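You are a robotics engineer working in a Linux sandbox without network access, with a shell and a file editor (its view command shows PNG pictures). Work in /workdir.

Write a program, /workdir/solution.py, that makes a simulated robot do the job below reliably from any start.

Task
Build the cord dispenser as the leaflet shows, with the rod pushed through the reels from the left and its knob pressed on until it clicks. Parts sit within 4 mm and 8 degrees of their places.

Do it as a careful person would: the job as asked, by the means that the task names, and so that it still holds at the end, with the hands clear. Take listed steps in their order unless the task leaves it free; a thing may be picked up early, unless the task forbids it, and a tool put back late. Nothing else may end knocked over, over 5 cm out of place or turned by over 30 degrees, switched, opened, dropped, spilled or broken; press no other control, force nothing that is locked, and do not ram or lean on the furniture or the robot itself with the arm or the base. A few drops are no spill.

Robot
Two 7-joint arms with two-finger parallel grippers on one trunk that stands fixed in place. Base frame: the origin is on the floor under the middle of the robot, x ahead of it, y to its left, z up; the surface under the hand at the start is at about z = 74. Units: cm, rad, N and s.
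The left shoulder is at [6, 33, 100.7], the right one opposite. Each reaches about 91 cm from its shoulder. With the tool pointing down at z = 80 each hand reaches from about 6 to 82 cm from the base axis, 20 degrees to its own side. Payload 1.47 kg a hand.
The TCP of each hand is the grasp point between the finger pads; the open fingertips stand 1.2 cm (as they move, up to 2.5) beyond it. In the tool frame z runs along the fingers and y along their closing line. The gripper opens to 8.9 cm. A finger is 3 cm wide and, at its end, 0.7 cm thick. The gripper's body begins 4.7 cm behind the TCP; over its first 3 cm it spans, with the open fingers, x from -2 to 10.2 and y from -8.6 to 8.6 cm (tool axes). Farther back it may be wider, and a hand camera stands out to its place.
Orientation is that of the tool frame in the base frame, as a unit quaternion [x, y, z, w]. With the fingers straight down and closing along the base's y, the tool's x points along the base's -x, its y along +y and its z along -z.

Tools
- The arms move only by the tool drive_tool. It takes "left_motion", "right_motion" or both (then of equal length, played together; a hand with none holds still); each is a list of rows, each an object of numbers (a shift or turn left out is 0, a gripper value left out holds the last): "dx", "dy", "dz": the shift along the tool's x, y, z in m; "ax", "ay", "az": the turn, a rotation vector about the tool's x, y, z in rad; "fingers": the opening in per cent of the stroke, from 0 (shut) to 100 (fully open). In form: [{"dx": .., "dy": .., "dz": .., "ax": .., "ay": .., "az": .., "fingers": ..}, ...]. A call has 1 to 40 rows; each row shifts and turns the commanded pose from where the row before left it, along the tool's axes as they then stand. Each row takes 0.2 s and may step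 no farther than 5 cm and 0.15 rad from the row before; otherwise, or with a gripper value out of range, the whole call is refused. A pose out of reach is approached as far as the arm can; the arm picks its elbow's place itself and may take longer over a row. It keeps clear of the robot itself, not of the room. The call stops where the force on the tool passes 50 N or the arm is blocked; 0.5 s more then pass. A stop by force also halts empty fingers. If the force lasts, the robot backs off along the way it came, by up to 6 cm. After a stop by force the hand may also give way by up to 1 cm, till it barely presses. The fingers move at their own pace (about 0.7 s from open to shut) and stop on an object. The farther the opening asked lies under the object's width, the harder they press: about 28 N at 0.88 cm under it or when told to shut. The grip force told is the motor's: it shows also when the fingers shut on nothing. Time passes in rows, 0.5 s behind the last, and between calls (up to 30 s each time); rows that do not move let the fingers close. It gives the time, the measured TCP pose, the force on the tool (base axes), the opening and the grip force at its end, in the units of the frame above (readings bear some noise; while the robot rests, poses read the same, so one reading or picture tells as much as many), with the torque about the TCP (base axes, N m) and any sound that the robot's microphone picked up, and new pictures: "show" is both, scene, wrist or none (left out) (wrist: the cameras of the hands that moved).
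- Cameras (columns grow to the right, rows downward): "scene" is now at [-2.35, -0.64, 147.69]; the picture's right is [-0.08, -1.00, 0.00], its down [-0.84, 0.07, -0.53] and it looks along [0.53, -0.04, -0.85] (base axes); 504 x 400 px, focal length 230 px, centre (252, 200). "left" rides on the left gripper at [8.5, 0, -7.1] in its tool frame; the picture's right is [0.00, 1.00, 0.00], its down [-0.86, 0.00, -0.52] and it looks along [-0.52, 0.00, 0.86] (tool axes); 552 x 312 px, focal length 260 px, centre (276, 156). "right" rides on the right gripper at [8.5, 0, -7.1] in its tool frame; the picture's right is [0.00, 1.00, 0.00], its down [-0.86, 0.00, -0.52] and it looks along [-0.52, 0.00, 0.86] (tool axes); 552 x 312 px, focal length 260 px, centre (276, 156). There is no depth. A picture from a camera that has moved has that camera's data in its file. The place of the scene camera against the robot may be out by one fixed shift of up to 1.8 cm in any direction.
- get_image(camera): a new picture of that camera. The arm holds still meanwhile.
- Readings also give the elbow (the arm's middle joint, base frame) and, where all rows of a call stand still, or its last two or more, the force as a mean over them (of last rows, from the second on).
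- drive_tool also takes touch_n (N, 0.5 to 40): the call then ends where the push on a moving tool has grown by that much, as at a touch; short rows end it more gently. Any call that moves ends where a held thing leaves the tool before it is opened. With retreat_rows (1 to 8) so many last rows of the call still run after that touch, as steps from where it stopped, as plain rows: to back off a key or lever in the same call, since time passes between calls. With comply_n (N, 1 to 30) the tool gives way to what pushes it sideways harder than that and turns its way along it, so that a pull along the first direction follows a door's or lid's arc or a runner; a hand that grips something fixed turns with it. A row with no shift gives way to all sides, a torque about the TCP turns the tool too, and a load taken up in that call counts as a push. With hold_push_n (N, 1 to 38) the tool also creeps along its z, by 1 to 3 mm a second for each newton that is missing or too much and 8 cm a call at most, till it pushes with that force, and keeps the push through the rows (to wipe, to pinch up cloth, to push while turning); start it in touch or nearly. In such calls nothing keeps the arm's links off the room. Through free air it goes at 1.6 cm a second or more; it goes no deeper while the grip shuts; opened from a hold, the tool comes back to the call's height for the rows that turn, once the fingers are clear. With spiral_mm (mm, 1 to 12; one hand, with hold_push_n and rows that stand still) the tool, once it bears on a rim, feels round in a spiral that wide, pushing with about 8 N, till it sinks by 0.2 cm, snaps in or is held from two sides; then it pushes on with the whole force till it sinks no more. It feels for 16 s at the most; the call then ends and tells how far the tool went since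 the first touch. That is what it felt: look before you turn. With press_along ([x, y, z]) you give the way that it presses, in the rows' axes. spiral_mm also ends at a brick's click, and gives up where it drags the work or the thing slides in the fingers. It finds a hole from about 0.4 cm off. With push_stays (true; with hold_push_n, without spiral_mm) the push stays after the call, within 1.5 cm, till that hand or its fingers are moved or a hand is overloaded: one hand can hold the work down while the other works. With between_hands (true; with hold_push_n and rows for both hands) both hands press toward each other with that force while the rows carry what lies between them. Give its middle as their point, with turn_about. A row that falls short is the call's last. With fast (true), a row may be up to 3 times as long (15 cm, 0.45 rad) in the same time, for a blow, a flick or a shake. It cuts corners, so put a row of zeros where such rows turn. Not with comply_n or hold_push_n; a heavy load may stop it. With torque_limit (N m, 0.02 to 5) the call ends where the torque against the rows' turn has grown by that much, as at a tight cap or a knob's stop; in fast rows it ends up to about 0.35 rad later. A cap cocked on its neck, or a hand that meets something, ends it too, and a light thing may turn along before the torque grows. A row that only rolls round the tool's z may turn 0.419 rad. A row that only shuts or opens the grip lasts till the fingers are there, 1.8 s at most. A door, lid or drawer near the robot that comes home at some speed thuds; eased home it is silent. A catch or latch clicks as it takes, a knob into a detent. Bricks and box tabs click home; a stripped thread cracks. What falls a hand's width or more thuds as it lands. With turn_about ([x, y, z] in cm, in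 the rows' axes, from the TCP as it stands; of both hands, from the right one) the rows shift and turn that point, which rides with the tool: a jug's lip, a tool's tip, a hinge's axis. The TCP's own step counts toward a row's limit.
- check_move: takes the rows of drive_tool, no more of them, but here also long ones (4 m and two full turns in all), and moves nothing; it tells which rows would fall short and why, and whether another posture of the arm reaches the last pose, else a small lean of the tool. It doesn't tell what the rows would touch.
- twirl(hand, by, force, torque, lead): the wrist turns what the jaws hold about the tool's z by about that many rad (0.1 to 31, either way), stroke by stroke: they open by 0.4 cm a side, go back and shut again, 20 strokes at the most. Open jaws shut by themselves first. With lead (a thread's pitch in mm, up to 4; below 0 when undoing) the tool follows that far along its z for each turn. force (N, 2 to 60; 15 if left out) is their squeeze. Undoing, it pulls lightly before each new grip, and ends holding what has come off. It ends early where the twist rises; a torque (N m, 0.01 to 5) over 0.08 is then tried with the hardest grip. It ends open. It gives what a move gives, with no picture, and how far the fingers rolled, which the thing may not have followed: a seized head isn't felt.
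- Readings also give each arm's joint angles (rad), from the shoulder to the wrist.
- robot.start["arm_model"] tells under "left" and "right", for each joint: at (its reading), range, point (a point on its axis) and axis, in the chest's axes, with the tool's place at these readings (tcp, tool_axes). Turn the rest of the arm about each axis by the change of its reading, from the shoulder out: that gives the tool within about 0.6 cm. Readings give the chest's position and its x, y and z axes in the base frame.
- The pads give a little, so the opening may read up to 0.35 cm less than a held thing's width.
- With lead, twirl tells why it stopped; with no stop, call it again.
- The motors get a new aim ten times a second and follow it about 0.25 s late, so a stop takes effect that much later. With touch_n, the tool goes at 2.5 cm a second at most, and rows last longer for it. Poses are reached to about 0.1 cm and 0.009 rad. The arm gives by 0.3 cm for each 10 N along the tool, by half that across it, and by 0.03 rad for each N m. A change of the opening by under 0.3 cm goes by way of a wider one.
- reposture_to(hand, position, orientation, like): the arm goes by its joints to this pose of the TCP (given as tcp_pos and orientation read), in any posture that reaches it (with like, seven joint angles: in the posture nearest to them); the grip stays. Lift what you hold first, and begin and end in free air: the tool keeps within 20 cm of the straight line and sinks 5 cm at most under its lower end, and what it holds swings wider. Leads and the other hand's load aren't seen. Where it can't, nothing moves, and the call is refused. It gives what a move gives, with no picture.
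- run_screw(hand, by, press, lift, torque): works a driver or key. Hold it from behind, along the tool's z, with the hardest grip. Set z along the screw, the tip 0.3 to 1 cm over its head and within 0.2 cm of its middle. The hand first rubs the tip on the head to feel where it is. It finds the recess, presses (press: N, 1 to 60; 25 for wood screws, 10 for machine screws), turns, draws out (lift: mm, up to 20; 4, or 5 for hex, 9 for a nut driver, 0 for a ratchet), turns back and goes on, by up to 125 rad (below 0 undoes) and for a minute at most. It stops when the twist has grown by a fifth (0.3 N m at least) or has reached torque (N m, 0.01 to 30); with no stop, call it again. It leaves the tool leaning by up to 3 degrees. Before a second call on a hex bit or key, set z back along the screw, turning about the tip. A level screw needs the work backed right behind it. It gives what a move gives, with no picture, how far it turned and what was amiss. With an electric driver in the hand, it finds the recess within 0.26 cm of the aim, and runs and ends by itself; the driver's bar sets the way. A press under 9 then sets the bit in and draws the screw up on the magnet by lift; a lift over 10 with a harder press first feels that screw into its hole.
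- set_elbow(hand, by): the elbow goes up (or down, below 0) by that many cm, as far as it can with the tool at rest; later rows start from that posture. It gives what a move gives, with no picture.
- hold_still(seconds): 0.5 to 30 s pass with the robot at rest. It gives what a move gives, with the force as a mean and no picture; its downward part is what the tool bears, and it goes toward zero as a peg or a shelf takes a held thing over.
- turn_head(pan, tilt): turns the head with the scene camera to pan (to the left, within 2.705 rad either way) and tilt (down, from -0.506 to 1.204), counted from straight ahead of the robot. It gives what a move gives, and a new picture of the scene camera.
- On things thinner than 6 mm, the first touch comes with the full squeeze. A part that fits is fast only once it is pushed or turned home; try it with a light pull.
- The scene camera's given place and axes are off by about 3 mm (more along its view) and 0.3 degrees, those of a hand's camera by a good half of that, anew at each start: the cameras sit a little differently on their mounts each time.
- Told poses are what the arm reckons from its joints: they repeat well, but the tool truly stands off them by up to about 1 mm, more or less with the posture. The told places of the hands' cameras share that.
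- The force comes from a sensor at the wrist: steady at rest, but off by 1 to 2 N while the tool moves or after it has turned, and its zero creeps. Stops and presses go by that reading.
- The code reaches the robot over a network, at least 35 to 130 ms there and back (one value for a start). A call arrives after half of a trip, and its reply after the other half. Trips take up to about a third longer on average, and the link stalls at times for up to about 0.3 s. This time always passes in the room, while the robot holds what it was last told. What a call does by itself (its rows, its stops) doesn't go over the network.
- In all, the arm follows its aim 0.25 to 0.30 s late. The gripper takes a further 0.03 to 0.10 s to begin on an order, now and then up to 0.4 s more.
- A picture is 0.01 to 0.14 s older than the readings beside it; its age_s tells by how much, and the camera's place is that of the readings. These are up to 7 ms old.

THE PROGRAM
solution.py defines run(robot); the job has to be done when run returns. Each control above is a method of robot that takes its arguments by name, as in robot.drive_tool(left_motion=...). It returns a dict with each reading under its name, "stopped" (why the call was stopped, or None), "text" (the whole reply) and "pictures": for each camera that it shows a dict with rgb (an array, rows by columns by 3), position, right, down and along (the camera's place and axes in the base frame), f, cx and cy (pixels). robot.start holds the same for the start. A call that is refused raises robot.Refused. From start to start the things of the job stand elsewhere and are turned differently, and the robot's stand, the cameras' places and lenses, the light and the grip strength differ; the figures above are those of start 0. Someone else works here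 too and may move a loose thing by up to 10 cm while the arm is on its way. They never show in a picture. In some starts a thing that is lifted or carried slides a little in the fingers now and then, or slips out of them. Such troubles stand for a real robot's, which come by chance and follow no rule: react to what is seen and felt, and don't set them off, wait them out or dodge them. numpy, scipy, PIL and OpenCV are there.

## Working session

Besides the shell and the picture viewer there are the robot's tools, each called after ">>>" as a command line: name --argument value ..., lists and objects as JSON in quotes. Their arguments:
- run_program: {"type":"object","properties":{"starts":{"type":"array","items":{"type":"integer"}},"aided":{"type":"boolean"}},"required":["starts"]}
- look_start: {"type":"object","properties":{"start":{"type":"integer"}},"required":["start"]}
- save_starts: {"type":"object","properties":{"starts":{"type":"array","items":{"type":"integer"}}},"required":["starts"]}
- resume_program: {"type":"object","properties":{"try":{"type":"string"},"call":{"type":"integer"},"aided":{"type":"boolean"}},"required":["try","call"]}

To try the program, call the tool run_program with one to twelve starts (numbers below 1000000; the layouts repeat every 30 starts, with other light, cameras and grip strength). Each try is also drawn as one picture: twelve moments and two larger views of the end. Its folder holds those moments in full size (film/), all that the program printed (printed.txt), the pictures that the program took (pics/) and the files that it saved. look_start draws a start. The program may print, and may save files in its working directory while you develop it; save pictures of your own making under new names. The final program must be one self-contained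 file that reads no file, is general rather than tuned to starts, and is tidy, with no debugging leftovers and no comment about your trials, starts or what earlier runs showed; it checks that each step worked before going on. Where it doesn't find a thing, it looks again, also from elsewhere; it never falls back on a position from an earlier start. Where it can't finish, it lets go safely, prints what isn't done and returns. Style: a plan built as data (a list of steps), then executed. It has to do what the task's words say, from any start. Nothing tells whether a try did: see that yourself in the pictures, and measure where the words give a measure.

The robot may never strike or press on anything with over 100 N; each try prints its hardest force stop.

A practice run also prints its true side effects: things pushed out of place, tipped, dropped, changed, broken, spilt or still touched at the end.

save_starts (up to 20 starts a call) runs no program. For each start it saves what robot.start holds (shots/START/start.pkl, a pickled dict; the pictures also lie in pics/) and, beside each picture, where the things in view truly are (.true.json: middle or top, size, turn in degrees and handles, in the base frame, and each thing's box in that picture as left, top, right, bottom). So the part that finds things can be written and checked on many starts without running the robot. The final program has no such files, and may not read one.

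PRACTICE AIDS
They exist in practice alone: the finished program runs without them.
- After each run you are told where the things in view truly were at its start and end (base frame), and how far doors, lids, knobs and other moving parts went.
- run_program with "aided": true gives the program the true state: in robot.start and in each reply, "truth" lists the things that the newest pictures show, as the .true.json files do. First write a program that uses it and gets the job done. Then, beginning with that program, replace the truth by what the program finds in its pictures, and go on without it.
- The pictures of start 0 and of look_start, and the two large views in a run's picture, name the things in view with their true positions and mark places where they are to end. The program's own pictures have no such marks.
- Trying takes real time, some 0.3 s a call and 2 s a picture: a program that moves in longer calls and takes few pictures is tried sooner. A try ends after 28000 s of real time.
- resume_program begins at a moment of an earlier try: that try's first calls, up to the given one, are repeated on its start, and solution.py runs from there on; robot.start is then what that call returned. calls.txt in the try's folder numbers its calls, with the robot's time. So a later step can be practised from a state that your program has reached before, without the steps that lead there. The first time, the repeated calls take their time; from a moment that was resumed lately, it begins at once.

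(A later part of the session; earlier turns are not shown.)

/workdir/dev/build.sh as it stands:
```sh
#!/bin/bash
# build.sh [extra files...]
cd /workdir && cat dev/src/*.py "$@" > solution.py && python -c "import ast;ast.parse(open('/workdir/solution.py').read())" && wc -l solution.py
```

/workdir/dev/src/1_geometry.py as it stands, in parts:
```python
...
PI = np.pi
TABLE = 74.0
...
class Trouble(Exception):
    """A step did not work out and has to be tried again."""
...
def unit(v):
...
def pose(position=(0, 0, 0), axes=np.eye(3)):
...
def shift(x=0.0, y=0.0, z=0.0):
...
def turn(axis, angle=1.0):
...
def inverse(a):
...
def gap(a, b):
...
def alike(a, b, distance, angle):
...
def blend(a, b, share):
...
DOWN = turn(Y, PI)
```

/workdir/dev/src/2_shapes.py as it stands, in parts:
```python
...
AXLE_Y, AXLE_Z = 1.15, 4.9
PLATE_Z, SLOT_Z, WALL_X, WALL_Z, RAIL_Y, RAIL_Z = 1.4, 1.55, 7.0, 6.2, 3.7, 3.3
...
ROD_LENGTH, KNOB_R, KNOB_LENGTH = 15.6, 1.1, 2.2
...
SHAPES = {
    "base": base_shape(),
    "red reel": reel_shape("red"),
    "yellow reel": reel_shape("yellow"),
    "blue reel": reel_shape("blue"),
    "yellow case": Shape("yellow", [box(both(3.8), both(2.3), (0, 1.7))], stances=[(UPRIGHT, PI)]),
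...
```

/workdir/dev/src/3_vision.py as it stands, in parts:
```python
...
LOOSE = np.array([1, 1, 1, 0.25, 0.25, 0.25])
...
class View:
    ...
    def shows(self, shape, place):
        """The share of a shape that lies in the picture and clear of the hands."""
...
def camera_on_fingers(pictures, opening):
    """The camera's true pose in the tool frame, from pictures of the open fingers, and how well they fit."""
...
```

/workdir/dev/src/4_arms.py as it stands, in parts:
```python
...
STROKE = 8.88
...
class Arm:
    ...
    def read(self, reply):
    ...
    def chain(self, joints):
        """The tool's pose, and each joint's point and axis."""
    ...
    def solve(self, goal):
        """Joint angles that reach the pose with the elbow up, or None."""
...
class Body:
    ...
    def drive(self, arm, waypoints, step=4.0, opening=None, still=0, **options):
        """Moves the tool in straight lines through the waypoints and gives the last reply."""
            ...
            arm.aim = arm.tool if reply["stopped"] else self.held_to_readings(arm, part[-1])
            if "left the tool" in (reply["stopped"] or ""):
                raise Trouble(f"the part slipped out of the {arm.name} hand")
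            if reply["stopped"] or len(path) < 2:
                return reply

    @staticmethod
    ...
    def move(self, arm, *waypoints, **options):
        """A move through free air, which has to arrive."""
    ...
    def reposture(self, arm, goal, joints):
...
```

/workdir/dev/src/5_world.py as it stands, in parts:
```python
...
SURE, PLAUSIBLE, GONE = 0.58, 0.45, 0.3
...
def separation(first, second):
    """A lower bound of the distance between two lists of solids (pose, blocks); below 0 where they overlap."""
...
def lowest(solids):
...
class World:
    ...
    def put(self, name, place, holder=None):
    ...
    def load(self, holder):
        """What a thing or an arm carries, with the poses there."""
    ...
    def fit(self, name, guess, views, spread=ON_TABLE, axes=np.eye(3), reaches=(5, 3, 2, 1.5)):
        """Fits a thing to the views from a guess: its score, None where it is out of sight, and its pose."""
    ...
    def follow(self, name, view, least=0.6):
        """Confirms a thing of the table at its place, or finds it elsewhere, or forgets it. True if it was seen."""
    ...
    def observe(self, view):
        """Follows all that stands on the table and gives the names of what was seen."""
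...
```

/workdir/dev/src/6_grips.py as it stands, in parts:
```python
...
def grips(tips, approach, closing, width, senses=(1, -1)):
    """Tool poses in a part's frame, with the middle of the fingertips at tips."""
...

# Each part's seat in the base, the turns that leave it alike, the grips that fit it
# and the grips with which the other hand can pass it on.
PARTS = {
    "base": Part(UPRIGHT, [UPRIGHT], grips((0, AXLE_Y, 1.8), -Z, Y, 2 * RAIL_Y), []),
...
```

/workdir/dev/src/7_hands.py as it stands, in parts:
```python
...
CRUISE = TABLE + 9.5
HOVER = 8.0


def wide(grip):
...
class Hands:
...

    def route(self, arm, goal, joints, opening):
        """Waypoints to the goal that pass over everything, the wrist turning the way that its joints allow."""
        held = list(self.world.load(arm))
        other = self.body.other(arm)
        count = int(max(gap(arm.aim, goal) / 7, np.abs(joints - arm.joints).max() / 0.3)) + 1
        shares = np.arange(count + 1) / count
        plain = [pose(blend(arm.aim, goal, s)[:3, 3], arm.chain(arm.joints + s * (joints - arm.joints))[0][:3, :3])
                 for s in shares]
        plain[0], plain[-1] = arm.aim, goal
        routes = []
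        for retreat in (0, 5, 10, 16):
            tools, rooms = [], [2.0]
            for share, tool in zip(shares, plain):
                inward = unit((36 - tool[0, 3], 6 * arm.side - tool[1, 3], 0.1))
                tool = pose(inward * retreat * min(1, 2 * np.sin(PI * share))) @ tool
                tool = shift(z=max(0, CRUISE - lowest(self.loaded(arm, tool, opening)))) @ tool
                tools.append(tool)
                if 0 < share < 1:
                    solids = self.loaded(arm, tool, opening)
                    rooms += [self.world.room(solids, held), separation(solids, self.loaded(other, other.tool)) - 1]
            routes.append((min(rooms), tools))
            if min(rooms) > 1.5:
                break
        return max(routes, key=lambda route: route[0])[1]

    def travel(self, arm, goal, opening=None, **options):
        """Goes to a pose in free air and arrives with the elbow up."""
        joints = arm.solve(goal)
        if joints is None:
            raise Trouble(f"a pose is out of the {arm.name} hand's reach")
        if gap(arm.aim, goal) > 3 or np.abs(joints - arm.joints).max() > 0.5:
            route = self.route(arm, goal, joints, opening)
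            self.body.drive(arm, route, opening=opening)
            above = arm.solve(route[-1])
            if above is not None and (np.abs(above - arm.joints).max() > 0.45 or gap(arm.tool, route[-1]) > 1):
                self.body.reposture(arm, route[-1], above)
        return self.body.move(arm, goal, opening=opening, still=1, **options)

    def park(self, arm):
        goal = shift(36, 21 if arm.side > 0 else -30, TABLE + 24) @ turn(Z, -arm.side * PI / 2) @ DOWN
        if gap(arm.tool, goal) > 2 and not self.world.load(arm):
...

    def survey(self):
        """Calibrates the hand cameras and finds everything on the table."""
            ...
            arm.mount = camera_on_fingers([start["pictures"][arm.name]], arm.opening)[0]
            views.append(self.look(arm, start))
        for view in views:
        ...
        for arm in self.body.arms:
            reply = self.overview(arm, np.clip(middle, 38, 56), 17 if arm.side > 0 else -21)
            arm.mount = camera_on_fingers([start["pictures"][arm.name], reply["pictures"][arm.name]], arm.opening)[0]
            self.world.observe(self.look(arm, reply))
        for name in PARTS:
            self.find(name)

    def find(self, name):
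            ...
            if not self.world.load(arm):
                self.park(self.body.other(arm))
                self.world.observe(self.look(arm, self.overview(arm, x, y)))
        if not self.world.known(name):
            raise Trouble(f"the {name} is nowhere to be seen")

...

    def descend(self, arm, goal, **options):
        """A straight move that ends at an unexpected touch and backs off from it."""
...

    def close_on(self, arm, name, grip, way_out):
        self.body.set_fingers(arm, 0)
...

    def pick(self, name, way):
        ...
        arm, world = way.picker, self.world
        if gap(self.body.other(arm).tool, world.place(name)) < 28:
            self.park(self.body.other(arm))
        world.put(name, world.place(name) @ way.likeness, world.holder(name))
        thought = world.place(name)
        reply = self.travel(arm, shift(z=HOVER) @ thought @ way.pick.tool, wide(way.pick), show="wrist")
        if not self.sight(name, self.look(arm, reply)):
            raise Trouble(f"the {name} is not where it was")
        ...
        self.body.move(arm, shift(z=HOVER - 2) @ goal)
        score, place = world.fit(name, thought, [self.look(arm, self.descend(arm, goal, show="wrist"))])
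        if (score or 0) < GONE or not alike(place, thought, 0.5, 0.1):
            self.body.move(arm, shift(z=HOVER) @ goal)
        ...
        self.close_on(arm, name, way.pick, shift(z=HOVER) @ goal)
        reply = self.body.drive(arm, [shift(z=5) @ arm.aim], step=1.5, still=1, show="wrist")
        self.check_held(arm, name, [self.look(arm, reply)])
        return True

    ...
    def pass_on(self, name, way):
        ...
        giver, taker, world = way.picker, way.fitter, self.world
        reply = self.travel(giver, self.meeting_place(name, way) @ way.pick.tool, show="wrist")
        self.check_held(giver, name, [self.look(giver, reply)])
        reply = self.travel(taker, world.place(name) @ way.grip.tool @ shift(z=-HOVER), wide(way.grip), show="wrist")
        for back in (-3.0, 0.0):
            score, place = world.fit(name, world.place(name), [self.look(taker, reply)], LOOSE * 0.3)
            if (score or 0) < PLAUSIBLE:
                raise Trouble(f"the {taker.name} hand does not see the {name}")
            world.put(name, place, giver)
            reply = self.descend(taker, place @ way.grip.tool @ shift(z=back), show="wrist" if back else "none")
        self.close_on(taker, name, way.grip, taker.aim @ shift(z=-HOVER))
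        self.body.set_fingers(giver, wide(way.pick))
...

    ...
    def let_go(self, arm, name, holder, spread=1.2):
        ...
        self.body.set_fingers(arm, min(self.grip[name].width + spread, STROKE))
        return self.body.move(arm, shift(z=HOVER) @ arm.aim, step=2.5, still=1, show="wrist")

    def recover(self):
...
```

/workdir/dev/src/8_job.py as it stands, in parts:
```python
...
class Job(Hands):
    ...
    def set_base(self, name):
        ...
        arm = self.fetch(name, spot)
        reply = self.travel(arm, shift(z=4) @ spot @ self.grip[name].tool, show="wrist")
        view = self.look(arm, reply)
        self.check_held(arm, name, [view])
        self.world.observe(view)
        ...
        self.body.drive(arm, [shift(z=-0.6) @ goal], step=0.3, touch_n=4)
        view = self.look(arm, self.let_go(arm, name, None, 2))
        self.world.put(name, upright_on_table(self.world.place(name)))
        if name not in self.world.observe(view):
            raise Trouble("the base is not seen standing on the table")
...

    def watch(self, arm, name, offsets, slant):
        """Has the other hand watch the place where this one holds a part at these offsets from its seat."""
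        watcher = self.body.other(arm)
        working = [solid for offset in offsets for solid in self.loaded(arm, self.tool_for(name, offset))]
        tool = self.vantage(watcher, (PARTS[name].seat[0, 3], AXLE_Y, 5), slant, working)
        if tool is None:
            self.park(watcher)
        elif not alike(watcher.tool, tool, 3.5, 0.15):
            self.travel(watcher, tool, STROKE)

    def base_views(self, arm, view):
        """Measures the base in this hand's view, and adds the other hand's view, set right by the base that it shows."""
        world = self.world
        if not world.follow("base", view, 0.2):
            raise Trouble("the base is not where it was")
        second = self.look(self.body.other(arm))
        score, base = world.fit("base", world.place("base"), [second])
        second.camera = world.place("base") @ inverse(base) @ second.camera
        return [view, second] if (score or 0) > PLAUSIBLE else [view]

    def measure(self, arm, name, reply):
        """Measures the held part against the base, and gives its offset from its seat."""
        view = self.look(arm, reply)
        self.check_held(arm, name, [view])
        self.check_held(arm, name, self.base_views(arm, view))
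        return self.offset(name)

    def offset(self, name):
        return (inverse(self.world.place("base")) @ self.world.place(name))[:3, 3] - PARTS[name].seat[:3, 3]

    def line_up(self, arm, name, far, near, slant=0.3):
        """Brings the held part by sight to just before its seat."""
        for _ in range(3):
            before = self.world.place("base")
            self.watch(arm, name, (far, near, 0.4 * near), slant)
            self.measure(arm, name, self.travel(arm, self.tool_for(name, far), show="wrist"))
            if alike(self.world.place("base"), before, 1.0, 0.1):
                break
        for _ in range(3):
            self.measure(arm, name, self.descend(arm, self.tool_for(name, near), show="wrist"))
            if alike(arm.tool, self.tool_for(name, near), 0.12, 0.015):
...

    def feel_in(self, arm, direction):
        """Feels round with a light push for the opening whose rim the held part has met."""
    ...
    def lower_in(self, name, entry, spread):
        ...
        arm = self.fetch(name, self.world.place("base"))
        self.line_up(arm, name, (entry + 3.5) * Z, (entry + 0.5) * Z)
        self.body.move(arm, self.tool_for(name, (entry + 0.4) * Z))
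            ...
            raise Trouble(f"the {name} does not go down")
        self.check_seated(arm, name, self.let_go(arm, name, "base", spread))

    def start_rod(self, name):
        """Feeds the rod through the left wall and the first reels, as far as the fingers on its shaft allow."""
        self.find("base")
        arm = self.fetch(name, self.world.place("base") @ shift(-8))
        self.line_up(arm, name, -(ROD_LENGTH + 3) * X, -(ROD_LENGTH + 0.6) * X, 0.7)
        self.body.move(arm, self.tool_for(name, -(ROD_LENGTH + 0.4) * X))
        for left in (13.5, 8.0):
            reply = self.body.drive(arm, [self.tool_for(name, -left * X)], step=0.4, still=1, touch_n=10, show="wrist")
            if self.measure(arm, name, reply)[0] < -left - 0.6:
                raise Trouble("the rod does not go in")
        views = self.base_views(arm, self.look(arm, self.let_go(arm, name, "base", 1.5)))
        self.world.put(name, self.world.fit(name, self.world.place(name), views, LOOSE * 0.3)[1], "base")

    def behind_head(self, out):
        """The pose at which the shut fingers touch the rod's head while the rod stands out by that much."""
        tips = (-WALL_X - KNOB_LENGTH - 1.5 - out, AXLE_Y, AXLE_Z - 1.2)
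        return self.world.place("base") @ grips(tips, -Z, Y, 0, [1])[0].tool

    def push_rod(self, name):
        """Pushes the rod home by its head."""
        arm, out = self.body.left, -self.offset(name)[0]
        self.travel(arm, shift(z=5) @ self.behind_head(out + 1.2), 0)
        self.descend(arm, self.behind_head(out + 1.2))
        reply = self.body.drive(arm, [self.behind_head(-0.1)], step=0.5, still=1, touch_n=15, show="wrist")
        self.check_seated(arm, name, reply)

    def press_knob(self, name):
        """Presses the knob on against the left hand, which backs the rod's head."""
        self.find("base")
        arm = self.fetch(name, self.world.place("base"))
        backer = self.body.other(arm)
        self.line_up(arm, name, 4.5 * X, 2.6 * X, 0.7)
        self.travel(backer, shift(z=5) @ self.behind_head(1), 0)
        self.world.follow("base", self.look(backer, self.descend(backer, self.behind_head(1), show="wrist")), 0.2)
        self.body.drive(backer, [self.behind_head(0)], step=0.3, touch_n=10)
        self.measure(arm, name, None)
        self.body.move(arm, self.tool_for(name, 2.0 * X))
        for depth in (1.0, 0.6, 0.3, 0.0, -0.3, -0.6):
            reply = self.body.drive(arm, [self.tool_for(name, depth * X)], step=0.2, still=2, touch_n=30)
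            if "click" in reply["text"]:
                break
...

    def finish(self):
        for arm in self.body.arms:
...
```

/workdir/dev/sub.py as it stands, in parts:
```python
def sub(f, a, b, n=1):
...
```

```bash
cd /workdir && sed -n '380,470p' runs/017_start2/dev.log | cut -c1-260; ls runs/017_start2 | tr '\n' ' '
```

```text
  view 64 left
    fit base 0.74 moved [0.01 0.06 0.02] rot [ 0.01  0.04 -0.02] err[ 0.08 -0.04  0.09]
  view 65 right
    fit base 0.68 moved [ 0.1   0.08 -0.02] rot [-0.03  0.04  0.28] err[0.18 0.04 0.07]
    fit blue reel 0.7 moved [-0.04 -0.09 -0.05] rot [ 0.26 -0.   -0.21] err[-0.02 -0.    0.06]
    offset blue reel [ 0.09 -0.04 -0.05] rot [ 0.    0.26 -0.21]
=== step 7 rod started from the left (after call 145)
> fetch rod
> choose_way rod
  way left->left cpu 0.0
> pick rod
#146 t315.9 drive l n9 {} p[49.96 24.99 86.17] F[-0.4  0.  -0.3] o3.25 g0.1 q3=0.02 q7=0.98   
#147 t317.1 drive l n2 {'show': 'wrist'} p[50.04 25.01 85.84] F[-0.2  0.   0.2] o3.25 g0.0 q3=0.02 q7=0.98   
  view 66 left
    fit base 0.78 moved [ 0.04 -0.16  0.02] rot [-0.01 -0.02  0.42] err[ 0.12 -0.19  0.1 ]
    search green case 0.47 at [ 68.3  -42.23  73.99] err[1.3  2.27 0.04]
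    fit comb None moved [-0.09 -0.01 -0.  ] rot [0.02 0.02 1.33] err[ 0.05 -0.03 -0.  ]
    search knob 0.62 at [ 34.4 -24.6  74. ] err[-27.5   8.8   0. ]
    fit rod 0.65 moved [ 0.06  0.06 -0.  ] rot [-0.01  0.   -0.28] err[ 0.02  0.01 -0.02]
#148 t318.2 drive l n1 {} p[50.07 25.16 84.01] F[-0.3 -0.2 -0.1] o3.25 g0.0 q3=0.03 q7=0.96   
#149 t321.5 drive l n13 {'touch_n': 5, 'show': 'wrist'} p[50.05 25.2  78.06] F[ 0.1 -0.3 -0.1] o3.25 g0.1 q3=0.04 q7=0.90   
  view 67 left
    fit rod 0.77 moved [-0.04 -0.03 -0.04] rot [-0.12  0.06  0.22] err[-0.   -0.03 -0.05]
#150 t323.1 drive l n2 {} p[50.05 25.2  78.06] F[ 0.2 -0.1  0. ] o0.95 g19.6 q3=0.04 q7=0.90   
#151 t324.8 drive l n5 {'show': 'wrist'} p[50.04 25.19 83.03] F[-0.2  0.2 -0.5] o0.95 g19.7 q3=0.02 q7=0.95   
  view 68 left
    held1 rod [0.67] first 0.56 n91 moved [-0.16 -0.02 -0.07] nominal+ [-0.16 -0.02 -0.07] rot [ 0.03 -1.26  0.12] err[-0.06 -0.01  0.04]
> line_up rod
> watch rod
#152 t327.9 drive r n5 {} p[52.22  4.53 89.39] F[-0.7 -0.5 -0.7] o8.84 g0.0 q3=-0.03 q7=2.73   
#153 t329.0 drive r n2 {} p[52.26  4.52 89.43] F[-0.3 -0.2 -0.4] o8.84 g0.1 q3=-0.03 q7=2.73   
#154 t330.8 drive l n5 {} p[58.08 24.81 86.24] F[ 0.   0.2 -0.5] o0.95 g19.9 q3=-0.02 q7=1.43   
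#155 t332.1 drive l n3 {'show': 'wrist'} p[58.05 24.81 80.19] F[ 0.  -0.1 -0.1] o0.95 g20.2 q3=-0.01 q7=1.37   
  view 69 left
    held1 rod [0.72] first 0.72 n1 moved [0. 0. 0.] nominal+ [-0.16 -0.02 -0.07] rot [ 0.03 -1.26  0.12] err[ 0.03 -0.05  0.08]
< line_up TROUBLE the base is not where it was
> recover
#156 t333.6 drive l n4 {} p[58.06 24.81 86.35] F[-0.3  0.1 -0.4] o0.95 g19.0 q3=-0.03 q7=1.43   
=== step 7 rod started from the left (after call 156)
> fetch rod
> line_up rod
> watch rod
#157 t334.7 drive l n2 {} p[58.05 24.82 86.32] F[ 0.   0.  -0.6] o0.95 g20.2 q3=-0.03 q7=1.43   
#158 t336.0 drive l n3 {'show': 'wrist'} p[58.06 24.85 80.22] F[-0.1  0.  -0.4] o0.95 g19.9 q3=-0.01 q7=1.37   
  view 70 left
    held1 rod [0.72] first 0.72 n1 moved [0. 0. 0.] nominal+ [-0.16 -0.02 -0.07] rot [ 0.03 -1.26  0.12] err[ 0.04 -0.01  0.11]
< line_up TROUBLE the base is not where it was
> recover
#159 t337.6 drive l n4 {} p[58.04 24.81 86.35] F[ 0.2  0.1 -0.7] o0.95 g19.9 q3=-0.03 q7=1.43   
=== step 7 rod started from the left (after call 159)
> fetch rod
> line_up rod
> watch rod
#160 t338.7 drive l n2 {} p[58.03 24.83 86.3 ] F[ 0.2 -0.2 -0.7] o0.95 g20.0 q3=-0.03 q7=1.43   
#161 t340.0 drive l n3 {'show': 'wrist'} p[58.04 24.79 80.23] F[ 0.  -0.2 -0.4] o0.95 g19.9 q3=-0.01 q7=1.37   
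  view 71 left
    held1 rod [0.68] first 0.68 n1 moved [0. 0. 0.] nominal+ [-0.16 -0.02 -0.07] rot [ 0.03 -1.26  0.12] err[ 0.02 -0.07  0.12]
< line_up TROUBLE the base is not where it was
> recover
#162 t341.6 drive l n4 {} p[58.02 24.74 86.28] F[-0.1  0.2 -0.5] o0.95 g19.9 q3=-0.03 q7=1.43   
=== step 7 rod started from the left (after call 162)
> fetch rod
> line_up rod
> watch rod
#163 t342.7 drive l n2 {} p[58.03 24.75 86.27] F[-0.2  0.3 -0.5] o0.95 g20.1 q3=-0.03 q7=1.43   
#164 t344.0 drive l n3 {'show': 'wrist'} p[58.05 24.74 80.26] F[ 0.1  0.1 -0.4] o0.95 g20.6 q3=-0.02 q7=1.37   
  view 72 left
    held1 rod [0.71] first 0.71 n1 moved [0. 0. 0.] nominal+ [-0.16 -0.02 -0.07] rot [ 0.03 -1.26  0.12] err[ 0.03 -0.12  0.05]
< line_up TROUBLE the base is not where it was
calls.pkl calls.txt dev.log film film.png ov_001.jpg ov_002.jpg ov_003.jpg ov_004.jpg ov_005.jpg ov_006.jpg ov_007.jpg ov_008.jpg ov_009.jpg ov_010.jpg ov_011.jpg ov_012.jpg ov_013.jpg ov_014.jpg ov_015.jpg ov_016.jpg ov_017.jpg ov_018.jpg ov_019.jpg ov_020.jpg ov_021.jpg ov_022.jpg ov_023.jpg ov_024.jpg ov_025.jpg ov_026.jpg ov_027.jpg ov_028.jpg ov_029.jpg ov_030.jpg ov_031.jpg ov_032.jpg ov_033.jpg ov_034.jpg ov_035.jpg ov_036.jpg ov_037.jpg ov_038.jpg ov_039.jpg ov_040.jpg ov_041.jpg ov_042.jpg ov_043.jpg ov_044.jpg ov_045.jpg ov_046.jpg ov_047.jpg ov_048.jpg ov_049.jpg ov_050.jpg ov_051.jpg ov_052.jpg ov_053.jpg ov_054.jpg ov_055.jpg ov_056.jpg ov_057.jpg ov_058.jpg ov_059.jpg ov_060.jpg ov_061.jpg ov_062.jpg ov_063.jpg ov_064.jpg ov_065.jpg ov_066.jpg ov_067.jpg ov_068.jpg ov_069.jpg ov_070.jpg ov_071.jpg ov_072.jpg pics printed.txt snaps.pkl solution.py views.pkl 
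```

View /workdir/runs/017_start2/ov_069.jpg

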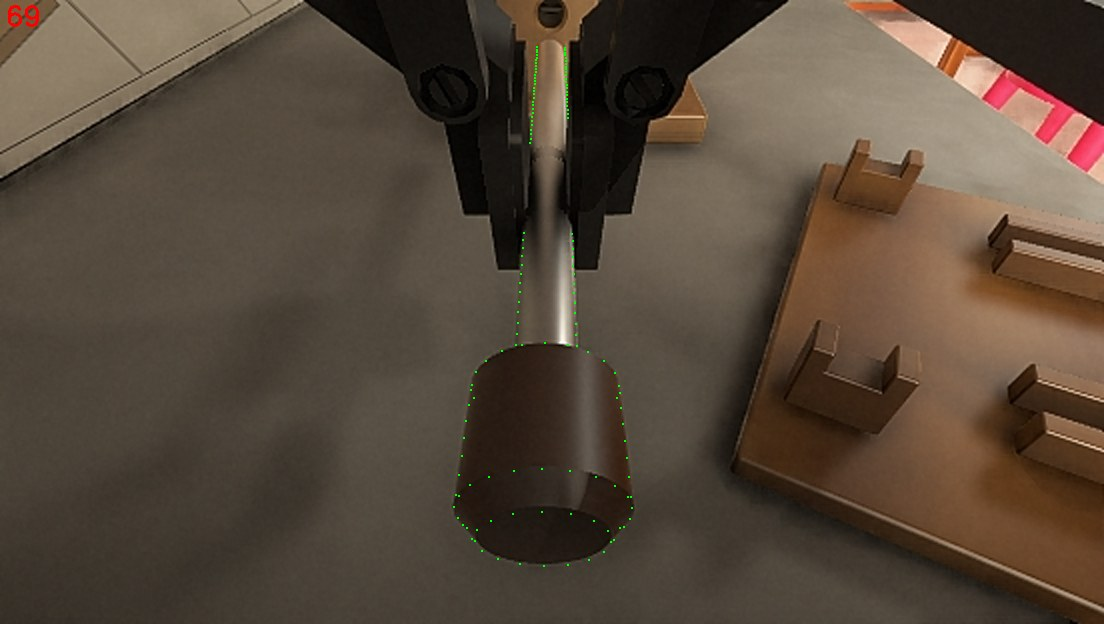

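View /workdir/runs/017_start2/ov_065.jpg

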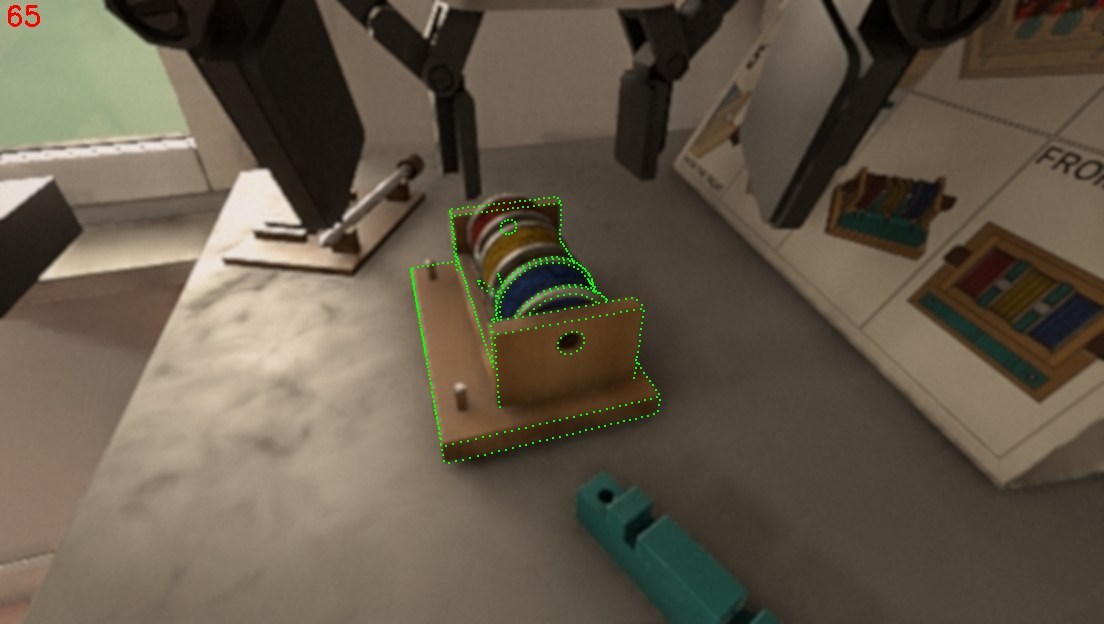

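```bash
cd /workdir && cat runs/*/dev.log | grep -o "STOP .*" | sed 's/[0-9.]\+/N/g' | cut -c1-110 | sort | uniq -c | sort -rn | head -20; python - <<'E'
import pickle,glob
seen=set()
for f in glob.glob('runs/*/calls.pkl'):
    for c,o,r in pickle.load(open(f,'rb')):
        s=r.get('stopped')
        if s:
            import re
            k=re.sub(r'[0-9.]+','N',s)
            if k not in seen: seen.add(k); print(f[5:15],repr(s[:400]))
print(r.keys()); print(r['text'][:1500])
E
grep -n "left the tool\|slipped" runs/0*/dev.log | cut -c1-200
```

```text
     18 STOP stopped in row N (left hand): the force on the tool changed by as much as was asked; the c 
     12 STOP stopped in row N (left hand): the force on the tool changed by as much as was asked; the  
     11 STOP row N (left hand): touch asked; the   
      2 STOP stopped in row N (left hand): the force on the tool changed by as much as was asked; the commanded pose n
      1 STOP stopped in row N (right hand): the held thing left the tool; the commanded pose is now the 
      1 STOP stopped in row N (left hand): the held thing left the tool; the commanded pose is now the  
      1 STOP row N (right hand): the force on the tool passed its limit at N N (the readin  
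      1 STOP row N (left hand): the held thing left the tool; the commanded pose is now the  ['heard: thud']
      1 STOP row N (left hand): the held thing left the tool; the commanded pose is now the   ['heard: thud']
016_start3 "stopped in row 11 (left hand): the force on the tool changed by as much as was asked; the commanded pose now lies on the row's line, as far along as the tool got"
016_start3 'stopped in row 9 (left hand): the held thing left the tool; the commanded pose is now the measured one'
017_start2 'stopped in row 18 (right hand): the force on the tool passed its limit at 54 N (the readings are from after the stop) (hand on the other arm); the commanded pose is now the measured one'
010_start0 'stopped in row 7 (right hand): the held thing left the tool; the commanded pose is now the measured one'
dict_keys(['stopped', 'text', 'time_s', 'left_tcp_pos', 'left_orientation', 'left_force', 'left_ft_torque', 'left_opening', 'left_grasp_force', 'left_joint angles', 'left_elbow', 'right_tcp_pos', 'right_orientation', 'right_force', 'right_ft_torque', 'right_opening', 'right_grasp_force', 'right_joint angles', 'right_elbow', "left joints allow a turn about the tool's z of", 'chest position', 'chest axes', 'head pan, tilt', 'truth'])
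time_s: 64.9
left_tcp_pos: [53.92, -1.47, 85.33]
left_orientation: [0.709, -0.705, 0.0, 0.001]
left_force: [-0.7, -0.7, -0.6]
left_ft_torque: [0.1, -0.1, 0.01]
left_opening: 5.67
left_grasp_force: 26.5
left_joint angles: [0.668, 0.517, -0.054, 1.676, 0.035, 0.949, -0.965]
left_elbow: [21.09, 21.42, 123.6]
right_tcp_pos: [36.01, -29.95, 98.02]
right_orientation: [0.709, -0.705, 0.001, 0.0]
right_force: [-0.3, 0.3, 0.2]
right_ft_torque: [-0.04, -0.04, 0.07]
right_opening: 8.88
right_grasp_force: 0.0
right_joint angles: [-0.014, -0.604, 0.098, 2.541, 0.059, 1.201, 1.611]
right_elbow: [-6.31, -32.31, 127.81]
left joints allow a turn about the tool's z of: [2.618, -4.538]
chest position: [0.0, -0.01, 100.72]
chest axes: [[1.0, 0.0, 0.0], [0.0, 1.0, 0.0], [0.0, 0.0, 1.0]]
head pan, tilt: [0.11, 0.981]
runs/010_start0/dev.log:43:#14 t34.9 drive r n35 {} p[52.71 -3.28 86.91] F[ 0.   0.3 -0.3] o0.0 g22.5 q3=0.00 q7=-0.71 STOP stopped in row 7 (right hand): the held thing left the tool; the commanded p
runs/015_start1/dev.log:41:#14 t29.7 drive l n3 {'show': 'wrist'} p[53.94  0.65 81.54] F[ 0.6 -0.4  0. ] o0.0 g21.1 q3=-0.12 q7=-1.03 STOP stopped in row 3 (left hand): the held thing left the tool; t
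runs/016_start1/dev.log:73:#28 t66.8 drive l n12 {} p[53.49 -0.7  87.84] F[0.2 1.4 0.8] o0.0 g21.3 q3=-0.21 q7=2.10 STOP row 12 (left hand): the held thing left the tool; the commanded pose is now the
runs/016_start1/dev.log:74:< line_up TROUBLE the part slipped out of the left hand
runs/016_start3/dev.log:105:#32 t77.7 drive l n9 {} p[45.54 -1.1  88.  ] F[-0.2  0.  -0.4] o0.0 g18.7 q3=0.26 q7=2.31 STOP row 9 (left hand): the held thing left the tool; the commanded pose is now th
runs/016_start3/dev.log:106:< line_up TROUBLE the part slipped out of the left hand
```

```bash
cd /workdir && cat tt.py | head -30; cat dev/t_plan.py; python - <<'E'
import json,glob
t=json.load(open(glob.glob('shots/0/pics/*scene.true.json')[0]))
print(type(t)); 
for x in (t if isinstance(t,list) else t['things']): print({k:v for k,v in x.items() if k!='box'})
E
```

```text
import json,pickle
for i in range(30):
    d={}
    for c in ('scene','left','right'):
        t=json.load(open(f'shots/{i}/pics/000_{c}.true.json'))['things']
        for x in t:
            d[(x['name'],str(x.get('centre')))]=x
    s=pickle.load(open(f'shots/{i}/start.pkl','rb'))
    out=[]
    for (n,_),x in d.items():
        if n=='divider':continue
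        if 'size' not in x: out.append(str(x)); continue
        nm={'dispenser base':'BASE','red cord reel':'R','yellow cord reel':'Y','blue cord reel':'B','reel rod':'rod','cord comb':'comb','rod knob':'knob','parts rest':'rest','yellow sample case':'ys','green sample case':'gs','leaflet':'leaf'}.get(n,n)
        c=x['centre']
        out.append(f"{nm}({c[0]:.0f},{c[1]:.0f}"+(f",z{c[2]}" if nm=='BASE' else '')+(f"|{x['yaw']:.0f}" if nm in('BASE','comb','rod','leaf') else '')+(f" t{x['tilt']}" if x['tilt'] and nm!='rod' else '')+")")
    print(i,' '.join(out))
import pickle,glob,time,types,json
exec(''.join(open(f).read() for f in sorted(glob.glob('/workdir/dev/src/*.py'))))
np.set_printoptions(precision=2,suppress=True,linewidth=170)
NM={'leaflet':'leaflet','base':'dispenser base','red reel':'red cord reel','yellow reel':'yellow cord reel','blue reel':'blue cord reel','yellow case':'yellow sample case','green case':'green sample case','comb':'cord comb','rest':'parts rest','knob':'rod knob'}
import sys
for i in map(int,sys.argv[1:]):
    s=pickle.load(open(f'/workdir/shots/{i}/start.pkl','rb')); t0=time.time()
    T={t['name']:t for f in glob.glob(f'/workdir/shots/{i}/pics/*.true.json') for t in json.load(open(f))['things']}
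    j=Job(types.SimpleNamespace(start=s)); w=j.world
    for n,tn in NM.items():
        if tn in T:
            w.put(n,shift(*T[tn]['centre'][:2],74)@turn(Z,np.radians(T[tn]['yaw']))@(SHAPES[n].stances or [[UPRIGHT]])[0][0])
            if n=='rest': w.wall=max(w.wall,corners_of(w.solids(['leaflet']))[:,1].max()+WALL_GAP)
    if 'leaflet' not in T: w.put('leaflet',find_leaflet([w.view(a,s['pictures'][a.name]) for a in j.body.arms],w.solids()))
    out=f'{i} wall {w.wall:.0f}'
    try:
        spot=j.base_spot(); out+=f" base d{spot[:2,3]-w.place('base')[:2,3]} {np.degrees(heading(spot)):.0f}"
    except Trouble as e: print(out,e); continue
    for n in PARTS:
        try:
            way=j.choose_way(n,spot@shift(-8 if n=='rod' else 0)); out+=f' | {n[:5]} {way.picker.name[0]}{way.fitter.name[0]}'
            if way.picker is not way.fitter: out+=str(j.meeting_place(n,way)[:3,3].astype(int))
            if n != 'base':
                w.things[n] = (way.fitter, inverse(way.grip.tool)); far, near = {'rod': (-18.6*X, -16.2*X), 'knob': (4.5*X, 2.6*X)}.get(n, (7.9*Z, 4.9*Z) if 'reel' in n else (5.4*Z, 2.4*Z))
                working = [solid for o in (far, near, 0.4 * near) for solid in j.loaded(way.fitter, j.tool_for(n, o), way.grip.width)]
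                wa = j.body.other(way.fitter); tg = (PARTS[n].seat[0, 3], AXLE_Y, 5); t = j.vantage(wa, tg, 0.7 if n in ('rod', 'knob') else 0.3, working)
                out += ' vNONE' if t is None else ' v%d%s' % (round(np.linalg.norm((t @ wa.mount)[:3, 3] - apply(spot, tg))), 'f' if (t @ wa.mount)[0, 3] < apply(spot, tg)[0] else 'b')
        except Trouble as e: out+=f' | {n[:5]} FAIL {str(e)[9:20]}'
        w.put(n,spot@PARTS[n].seat,None if n=='base' else 'base')
    print(out,f'{time.time()-t0:.0f}s',flush=True)
<class 'dict'>
{'name': 'dispenser base', 'centre': [53.6, -3.4, 77.1], 'size': [17.0, 11.3, 6.2], 'yaw': 90.0, 'tilt': 0, 'foot_top_z': [74.0, 80.2]}
{'name': 'divider', 'centre': [42.1, 25.4, 76.6], 'size': [0.8, 5.7, 3.7], 'yaw': -93.0, 'tilt': 0, 'foot_top_z': [74.8, 78.5]}
{'name': 'divider', 'centre': [41.7, 18.4, 76.6], 'size': [0.8, 5.7, 3.7], 'yaw': -93.0, 'tilt': 0, 'foot_top_z': [74.8, 78.5]}
{'name': 'red cord reel', 'centre': [34.4, -35.7, 75.5], 'size': [5.6, 5.6, 3.0], 'yaw': -68.0, 'tilt': 0, 'foot_top_z': [74.0, 77.0]}
{'name': 'yellow cord reel', 'centre': [44.5, -20.8, 75.5], 'size': [5.6, 5.6, 3.0], 'yaw': -84.0, 'tilt': 0, 'foot_top_z': [74.0, 77.0]}
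{'name': 'blue cord reel', 'centre': [37.7, -11.2, 75.5], 'size': [5.6, 5.6, 3.0], 'yaw': -90.0, 'tilt': 0, 'foot_top_z': [74.0, 77.0]}
{'name': 'reel rod', 'centre': [48.0, 22.7, 76.7], 'size': [2.2, 2.2, 17.8], 'yaw': -3.0, 'tilt': 90, 'foot_top_z': [75.4, 77.9]}
{'name': 'cord comb', 'centre': [30.4, 0.9, 75.5], 'size': [14.8, 1.6, 3.0], 'yaw': 109.0, 'tilt': 0, 'foot_top_z': [74.0, 77.0]}
{'name': 'rod knob', 'centre': [55.9, -22.0, 75.1], 'size': [2.2, 2.2, 2.2], 'yaw': -111.0, 'tilt': 0, 'foot_top_z': [74.0, 76.2]}
{'name': 'parts rest', 'centre': [44.2, 21.8, 75.4], 'size': [15.0, 11.0, 2.8], 'yaw': -93.0, 'tilt': 0, 'foot_top_z': [74.0, 76.8]}
{'name': 'yellow sample case', 'centre': [45.0, -42.5, 74.8], 'size': [7.6, 4.6, 1.7], 'yaw': -6.0, 'tilt': 0, 'foot_top_z': [74.0, 75.7]}
{'name': 'green sample case', 'centre': [57.0, -49.5, 74.8], 'size': [7.6, 4.6, 1.7], 'yaw': 5.0, 'tilt': 0, 'foot_top_z': [74.0, 75.7]}
{'name': 'leaflet', 'centre': [78.2, 2.7, 87.3], 'size': [42.0, 19.3, 26.5], 'yaw': -84.0, 'tilt': 0, 'foot_top_z': [74.0, 100.5]}
```

```bash
cd /workdir && cat > /tmp/e1.py <<'E'
exec(open('/workdir/dev/sub.py').read())
import re
def between(f, a, b, new):
    f = [x for x in __import__('glob').glob('/workdir/dev/src/*.py') if f in x][0]
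    s = open(f).read(); i = s.index(a); j = s.index(b, i) if b else len(s); open(f, 'w').write(s[:i] + new + s[j:])
sub('4_arms', '''            if "left the tool" in (reply["stopped"] or ""):
                raise Trouble(f"the part slipped out of the {arm.name} hand")
''', '''            if "left the tool" in (reply["stopped"] or ""):
                raise Trouble(f"the part slipped out of the {arm.name} hand")
            if "passed its limit" in (reply["stopped"] or ""):
                raise Trouble(f"the {arm.name} hand ran into something")
''')
between('7_hands', '    def route(', '    def survey(', '''    def route(self, arm, goal, joints, opening):
        """Waypoints to the goal that pass over everything, the wrist turning the way that its joints allow.

        None if the other hand is in the way.
        """
        held = list(self.world.load(arm))
        other = self.body.other(arm)
        count = int(max(gap(arm.aim, goal) / 5, np.abs(joints - arm.joints).max() / 0.3)) + 1
        shares = np.arange(count + 1) / count
        plain = [pose(blend(arm.aim, goal, s)[:3, 3], arm.chain(arm.joints + s * (joints - arm.joints))[0][:3, :3])
                 for s in shares]
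        plain[0], plain[-1] = arm.aim, goal
        routes = []
        for inward, outward, up in DETOURS:
            tools, room, apart = [], 2.0, 2.0
            for share, tool in zip(shares, plain):
                aside = inward * unit((36 - tool[0, 3], 6 * arm.side - tool[1, 3], 0.1)) + (0, outward * arm.side, up)
                tool = pose(aside * min(1, 2 * np.sin(PI * share))) @ tool
                tool = shift(z=max(0, CRUISE - lowest(self.loaded(arm, tool, opening)))) @ tool
                tools.append(tool)
                if share > 0:
                    solids = self.loaded(arm, tool, opening)
                    room = min(room, self.world.room(solids, held) + (share == 1))
                    apart = min(apart, separation(solids, self.loaded(other, other.tool)) - (share < 1))
            if apart > 0.3:
                routes.append((min(room, apart), tools))
                if min(room, apart) > 1.5:
                    break
        return max(routes, key=lambda route: route[0])[1] if routes else None

    def travel(self, arm, goal, opening=None, firm=False):
        """Goes to a pose in free air and arrives with the elbow up. Unless firm, the other hand may be sent aside."""
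        joints = arm.solve(goal)
        if joints is None:
            raise Trouble(f"a pose is out of the {arm.name} hand's reach")
        if gap(arm.aim, goal) > 3 or np.abs(joints - arm.joints).max() > 0.5:
            route = self.route(arm, goal, joints, opening)
            if route is None and not firm:
                self.park(self.body.other(arm))
                route = self.route(arm, goal, joints, opening)
            if route is None:
                raise Trouble("the hands are in each other's way")
            self.body.drive(arm, route, opening=opening)
            above = arm.solve(route[-1])
            if above is not None and (np.abs(above - arm.joints).max() > 0.45 or gap(arm.tool, route[-1]) > 1):
                self.body.reposture(arm, route[-1], above)
        self.body.move(arm, goal, opening=opening, still=1)

    def park(self, arm):
        goal = shift(36, 21 if arm.side > 0 else -30, TABLE + 24) @ turn(Z, -arm.side * PI / 2) @ DOWN
        if gap(arm.tool, goal) > 2:
            self.travel(arm, goal, None if self.world.load(arm) else STROKE, firm=True)

    def look(self, arm):
        return self.world.view(arm, self.body.robot.get_image(camera=arm.name)["pictures"][arm.name])

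    def overview(self, arm, x, y):
        """Goes to look straight down on the table round this point."""
        tool = shift(x + 3.6, y, TABLE + 27) @ DOWN @ turn(Y, 0.54)
        if arm.solve(tool) is None:
            tool = shift(x - 3.6, y, TABLE + 27) @ turn(Z, PI) @ DOWN @ turn(Y, 0.54)
        self.travel(arm, tool, STROKE)

''')
sub('7_hands', 'HOVER = 8.0\n', 'HOVER = 8.0\nDETOURS = ((0, 0, 0), (5, 0, 0), (0, 6, 0), (10, 0, 0), (0, 0, 8), (0, 13, 0), (16, 0, 0), (10, 0, 10))\n')
sub('7_hands', 'views.append(self.look(arm, start))', 'views.append(self.world.view(arm, start["pictures"][arm.name]))')
sub('7_hands', '''            reply = self.overview(arm, np.clip(middle, 38, 56), 17 if arm.side > 0 else -21)
            arm.mount = camera_on_fingers([start["pictures"][arm.name], reply["pictures"][arm.name]], arm.opening)[0]
            self.world.observe(self.look(arm, reply))
''', '''            self.overview(arm, np.clip(middle, 38, 56), 17 if arm.side > 0 else -21)
            picture = self.body.robot.get_image(camera=arm.name)["pictures"][arm.name]
            arm.mount = camera_on_fingers([start["pictures"][arm.name], picture], arm.opening)[0]
            self.world.observe(self.world.view(arm, picture))
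''')
sub('7_hands', '''                self.park(self.body.other(arm))
                self.world.observe(self.look(arm, self.overview(arm, x, y)))
''', '''                self.overview(arm, x, y)
                self.world.observe(self.look(arm))
''')
between('7_hands', '    def descend(', '    def close_on(', '''    def descend(self, arm, goal):
        """A straight move that ends at an unexpected touch and backs off from it."""
        start = arm.aim
        if self.body.drive(arm, [goal], step=0.5, still=1, touch_n=5)["stopped"]:
            self.body.drive(arm, [start])
            raise Trouble(f"the {arm.name} hand met something on its way")

''')
sub('7_hands', '''        if gap(self.body.other(arm).tool, world.place(name)) < 28:
            self.park(self.body.other(arm))
''', '''        if gap(self.body.other(arm).tool, world.place(name)) < 24:
            self.park(self.body.other(arm))
''')
sub('7_hands', '''        reply = self.travel(arm, shift(z=HOVER) @ thought @ way.pick.tool, wide(way.pick), show="wrist")
        if not self.sight(name, self.look(arm, reply)):''', '''        self.travel(arm, shift(z=HOVER) @ thought @ way.pick.tool, wide(way.pick))
        if not self.sight(name, self.look(arm)):''')
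sub('7_hands', '''        score, place = world.fit(name, thought, [self.look(arm, self.descend(arm, goal, show="wrist"))])
''', '''        self.descend(arm, goal)
        score, place = world.fit(name, thought, [self.look(arm)])
''')
sub('7_hands', '''        reply = self.body.drive(arm, [shift(z=5) @ arm.aim], step=1.5, still=1, show="wrist")
        self.check_held(arm, name, [self.look(arm, reply)])
''', '''        self.body.drive(arm, [shift(z=5) @ arm.aim], step=1.5, still=1)
''')
sub('7_hands', '''        reply = self.travel(giver, self.meeting_place(name, way) @ way.pick.tool, show="wrist")
        self.check_held(giver, name, [self.look(giver, reply)])
        reply = self.travel(taker, world.place(name) @ way.grip.tool @ shift(z=-HOVER), wide(way.grip), show="wrist")
        for back in (-3.0, 0.0):
            score, place = world.fit(name, world.place(name), [self.look(taker, reply)], LOOSE * 0.3)
''', '''        self.travel(giver, self.meeting_place(name, way) @ way.pick.tool)
        self.check_held(giver, name, [self.look(giver)])
        self.travel(taker, world.place(name) @ way.grip.tool @ shift(z=-HOVER), wide(way.grip), firm=True)
        for back in (-3.0, 0.0):
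            score, place = world.fit(name, world.place(name), [self.look(taker)], LOOSE * 0.3)
''')
sub('7_hands', '''            reply = self.descend(taker, place @ way.grip.tool @ shift(z=back), show="wrist" if back else "none")
''', '''            self.descend(taker, place @ way.grip.tool @ shift(z=back))
''')
sub('7_hands', '''        return self.body.move(arm, shift(z=HOVER) @ arm.aim, step=2.5, still=1, show="wrist")
''', '''        self.body.move(arm, shift(z=HOVER) @ arm.aim, step=2.5, still=1)
''')
sub('8_job', '''        reply = self.travel(arm, shift(z=4) @ spot @ self.grip[name].tool, show="wrist")
        view = self.look(arm, reply)
''', '''        self.travel(arm, shift(z=4) @ spot @ self.grip[name].tool)
        view = self.look(arm)
''')
sub('8_job', '''        view = self.look(arm, self.let_go(arm, name, None, 2))
        self.world.put(name, upright_on_table(self.world.place(name)))
        if name not in self.world.observe(view):''', '''        self.let_go(arm, name, None, 2)
        self.world.put(name, upright_on_table(self.world.place(name)))
        if name not in self.world.observe(self.look(arm)):''')
between('8_job', '    def watch(', '    def feel_in(', '''    def watch(self, arm, name, offsets, slant):
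        """Has the other hand watch the place where this one holds a part at these offsets from its seat."""
        watcher = self.body.other(arm)
        working = [solid for offset in offsets for solid in self.loaded(arm, self.tool_for(name, offset))]
        tool = self.vantage(watcher, (PARTS[name].seat[0, 3], AXLE_Y, 5), slant, working)
        if tool is None:
            self.park(watcher)
        elif not alike(watcher.tool, tool, 3.5, 0.15):
            self.travel(watcher, tool, STROKE, firm=True)

    def base_views(self, arm):
        """Both hands' views. The base is measured in this hand's if that shows it, and sets the other camera right."""
        world, views = self.world, [self.look(arm), self.look(self.body.other(arm))]
        shown = [view.shows(SHAPES["base"], world.place("base")) for view in views]
        lead, second = views if shown[0] > min(0.35, shown[1]) else views[::-1]
        if not world.follow("base", lead, 0.2):
            if not world.follow("base", second, 0.2):
                raise Trouble("the base is not where it was")
        elif second.shows(SHAPES["base"], world.place("base")) > 0.3:
            score, base = world.fit("base", world.place("base"), [second])
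            if (score or 0) > PLAUSIBLE:
                second.camera = world.place("base") @ inverse(base) @ second.camera
        return views

    def measure(self, arm, name):
        """Measures the held part against the base, and gives its offset from its seat."""
        self.check_held(arm, name, self.base_views(arm))
        return self.offset(name)

    def offset(self, name):
        return (inverse(self.world.place("base")) @ self.world.place(name))[:3, 3] - PARTS[name].seat[:3, 3]

    def line_up(self, arm, name, stages, slant=0.3):
        """Brings the held part by sight through these offsets from its seat; the first lies above everything."""
        for _ in range(3):
            before = self.world.place("base")
            self.travel(arm, self.tool_for(name, stages[0]))
            self.watch(arm, name, stages + [0.4 * stages[-1]], slant)
            self.measure(arm, name)
            if alike(self.world.place("base"), before, 1.0, 0.1):
                break
        for stage in stages[1:-1]:
            self.descend(arm, self.tool_for(name, stage))
        for _ in range(3):
            before = self.world.place("base")
            self.descend(arm, self.tool_for(name, stages[-1]))
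            self.measure(arm, name)
            if not alike(self.world.place("base"), before, 1.0, 0.1):
                raise Trouble("the base has moved")
            if alike(arm.tool, self.tool_for(name, stages[-1]), 0.12, 0.015):
                break

    def check_seated(self, arm, name):
        """Confirms that a part sits at its place in the base."""
        world, views = self.world, self.base_views(arm)
        score, place = world.fit(name, world.place("base") @ PARTS[name].seat, views, LOOSE * 0.3)
        world.put(name, place, "base")
        if (score or 0) < PLAUSIBLE or np.linalg.norm(self.offset(name)) > 0.4:
            raise Trouble(f"the {name} is not seen in its place")

''')
sub('8_job', 'self.line_up(arm, name, (entry + 3.5) * Z, (entry + 0.5) * Z)', 'self.line_up(arm, name, [max(entry + 2.5, 7) * Z, (entry + 0.5) * Z])')
sub('8_job', '''        self.check_seated(arm, name, self.let_go(arm, name, "base", spread))
''', '''        self.let_go(arm, name, "base", spread)
        self.check_seated(arm, name)
''')
between('8_job', '    def start_rod(', '    def finish(', '''    def start_rod(self, name):
        """Feeds the rod through the left wall and the first reels, as far as the fingers on its shaft allow."""
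        self.find("base")
        arm = self.fetch(name, self.world.place("base") @ shift(-8))
        before = -(ROD_LENGTH + 1.5) * X
        self.line_up(arm, name, [before + 5 * Z, before, -(ROD_LENGTH + 0.6) * X], 1.1)
        self.body.move(arm, self.tool_for(name, -(ROD_LENGTH + 0.4) * X))
        for left in (13.5, 8.0):
            self.body.drive(arm, [self.tool_for(name, -left * X)], step=0.4, still=1, touch_n=10)
            if self.measure(arm, name)[0] < -left - 0.6:
                raise Trouble("the rod does not go in")
        self.let_go(arm, name, "base", 1.5)

    def push_rod(self, name):
        """Takes the rod by its head and pushes it home."""
        world, arm = self.world, self.body.left
        self.travel(arm, shift(z=5) @ world.place(name) @ BY_HEAD.tool, wide(BY_HEAD))
        world.put(name, world.fit(name, world.place(name), self.base_views(arm), LOOSE * 0.3)[1], "base")
        self.offset(name)
        self.descend(arm, world.place(name) @ BY_HEAD.tool)
        self.close_on(arm, name, BY_HEAD, shift(z=HOVER) @ arm.aim)
        self.measure(arm, name)
        for left in (3.5, 1.5, 0):
            self.body.drive(arm, [self.tool_for(name, -left * X)], step=0.4, still=1, touch_n=10)
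            self.measure(arm, name)
        self.let_go(arm, name, "base", 1.5)
        self.check_seated(arm, name)

    def behind_head(self, out):
        """The pose at which the shut fingers touch the rod's head while the rod stands out by that much."""
        tips = (-WALL_X - KNOB_LENGTH - 1.5 - out, AXLE_Y, AXLE_Z - 1.2)
        return self.world.place("base") @ grips(tips, -Z, Y, 0, [1])[0].tool

    def press_knob(self, name):
        """Presses the knob on against the left hand, which backs the rod's head."""
        self.find("base")
        arm = self.fetch(name, self.world.place("base"))
        backer = self.body.other(arm)
        self.line_up(arm, name, [4 * X + 5 * Z, 4 * X, 2.6 * X], 1.1)
        self.travel(backer, shift(z=5) @ self.behind_head(1), 0, firm=True)
        self.descend(backer, self.behind_head(1))
        self.body.drive(backer, [self.behind_head(0)], step=0.3, touch_n=10)
        self.measure(arm, name)
        self.body.move(arm, self.tool_for(name, 2.0 * X))
        for depth in (1.0, 0.6, 0.3, 0.0, -0.3, -0.6):
            reply = self.body.drive(arm, [self.tool_for(name, depth * X)], step=0.2, still=2, touch_n=30)
            if "click" in reply["text"]:
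                break
        self.measure(arm, name)
        self.let_go(arm, name, "base", 1.5)
        self.body.move(backer, self.behind_head(1.5), shift(z=HOVER) @ self.behind_head(1.5))
        self.check_seated(arm, name)

''')
sub('6_grips', '\n\n# Each part', '\n\nBY_HEAD = grips((1, 0, -2.1), X, Y, 2 * KNOB_R, [1])[0]\n\n# Each part')
E
python /tmp/e1.py && sed -n '/^def between/,/^sub(/p' /tmp/e1.py | head -3 >> dev/sub.py && cat dev/sub.py && python dev/resume.py 017_start2 145 7
```

```text
def sub(f, a, b, n=1):
    f = f if '/' in f else [x for x in __import__('glob').glob('/workdir/dev/src/*.py') if f in x][0]
    s = open(f).read(); assert s.count(a) >= 1, (f, a); assert n != 1 or s.count(a) == 1, ('many', f, a); open(f, 'w').write(s.replace(a, b))
def between(f, a, b, new):
    f = [x for x in __import__('glob').glob('/workdir/dev/src/*.py') if f in x][0]
    s = open(f).read(); i = s.index(a); j = s.index(b, i) if b else len(s); open(f, 'w').write(s[:i] + new + s[j:])
1611 solution.py
/workdir/runs/017_start2 145 7
```

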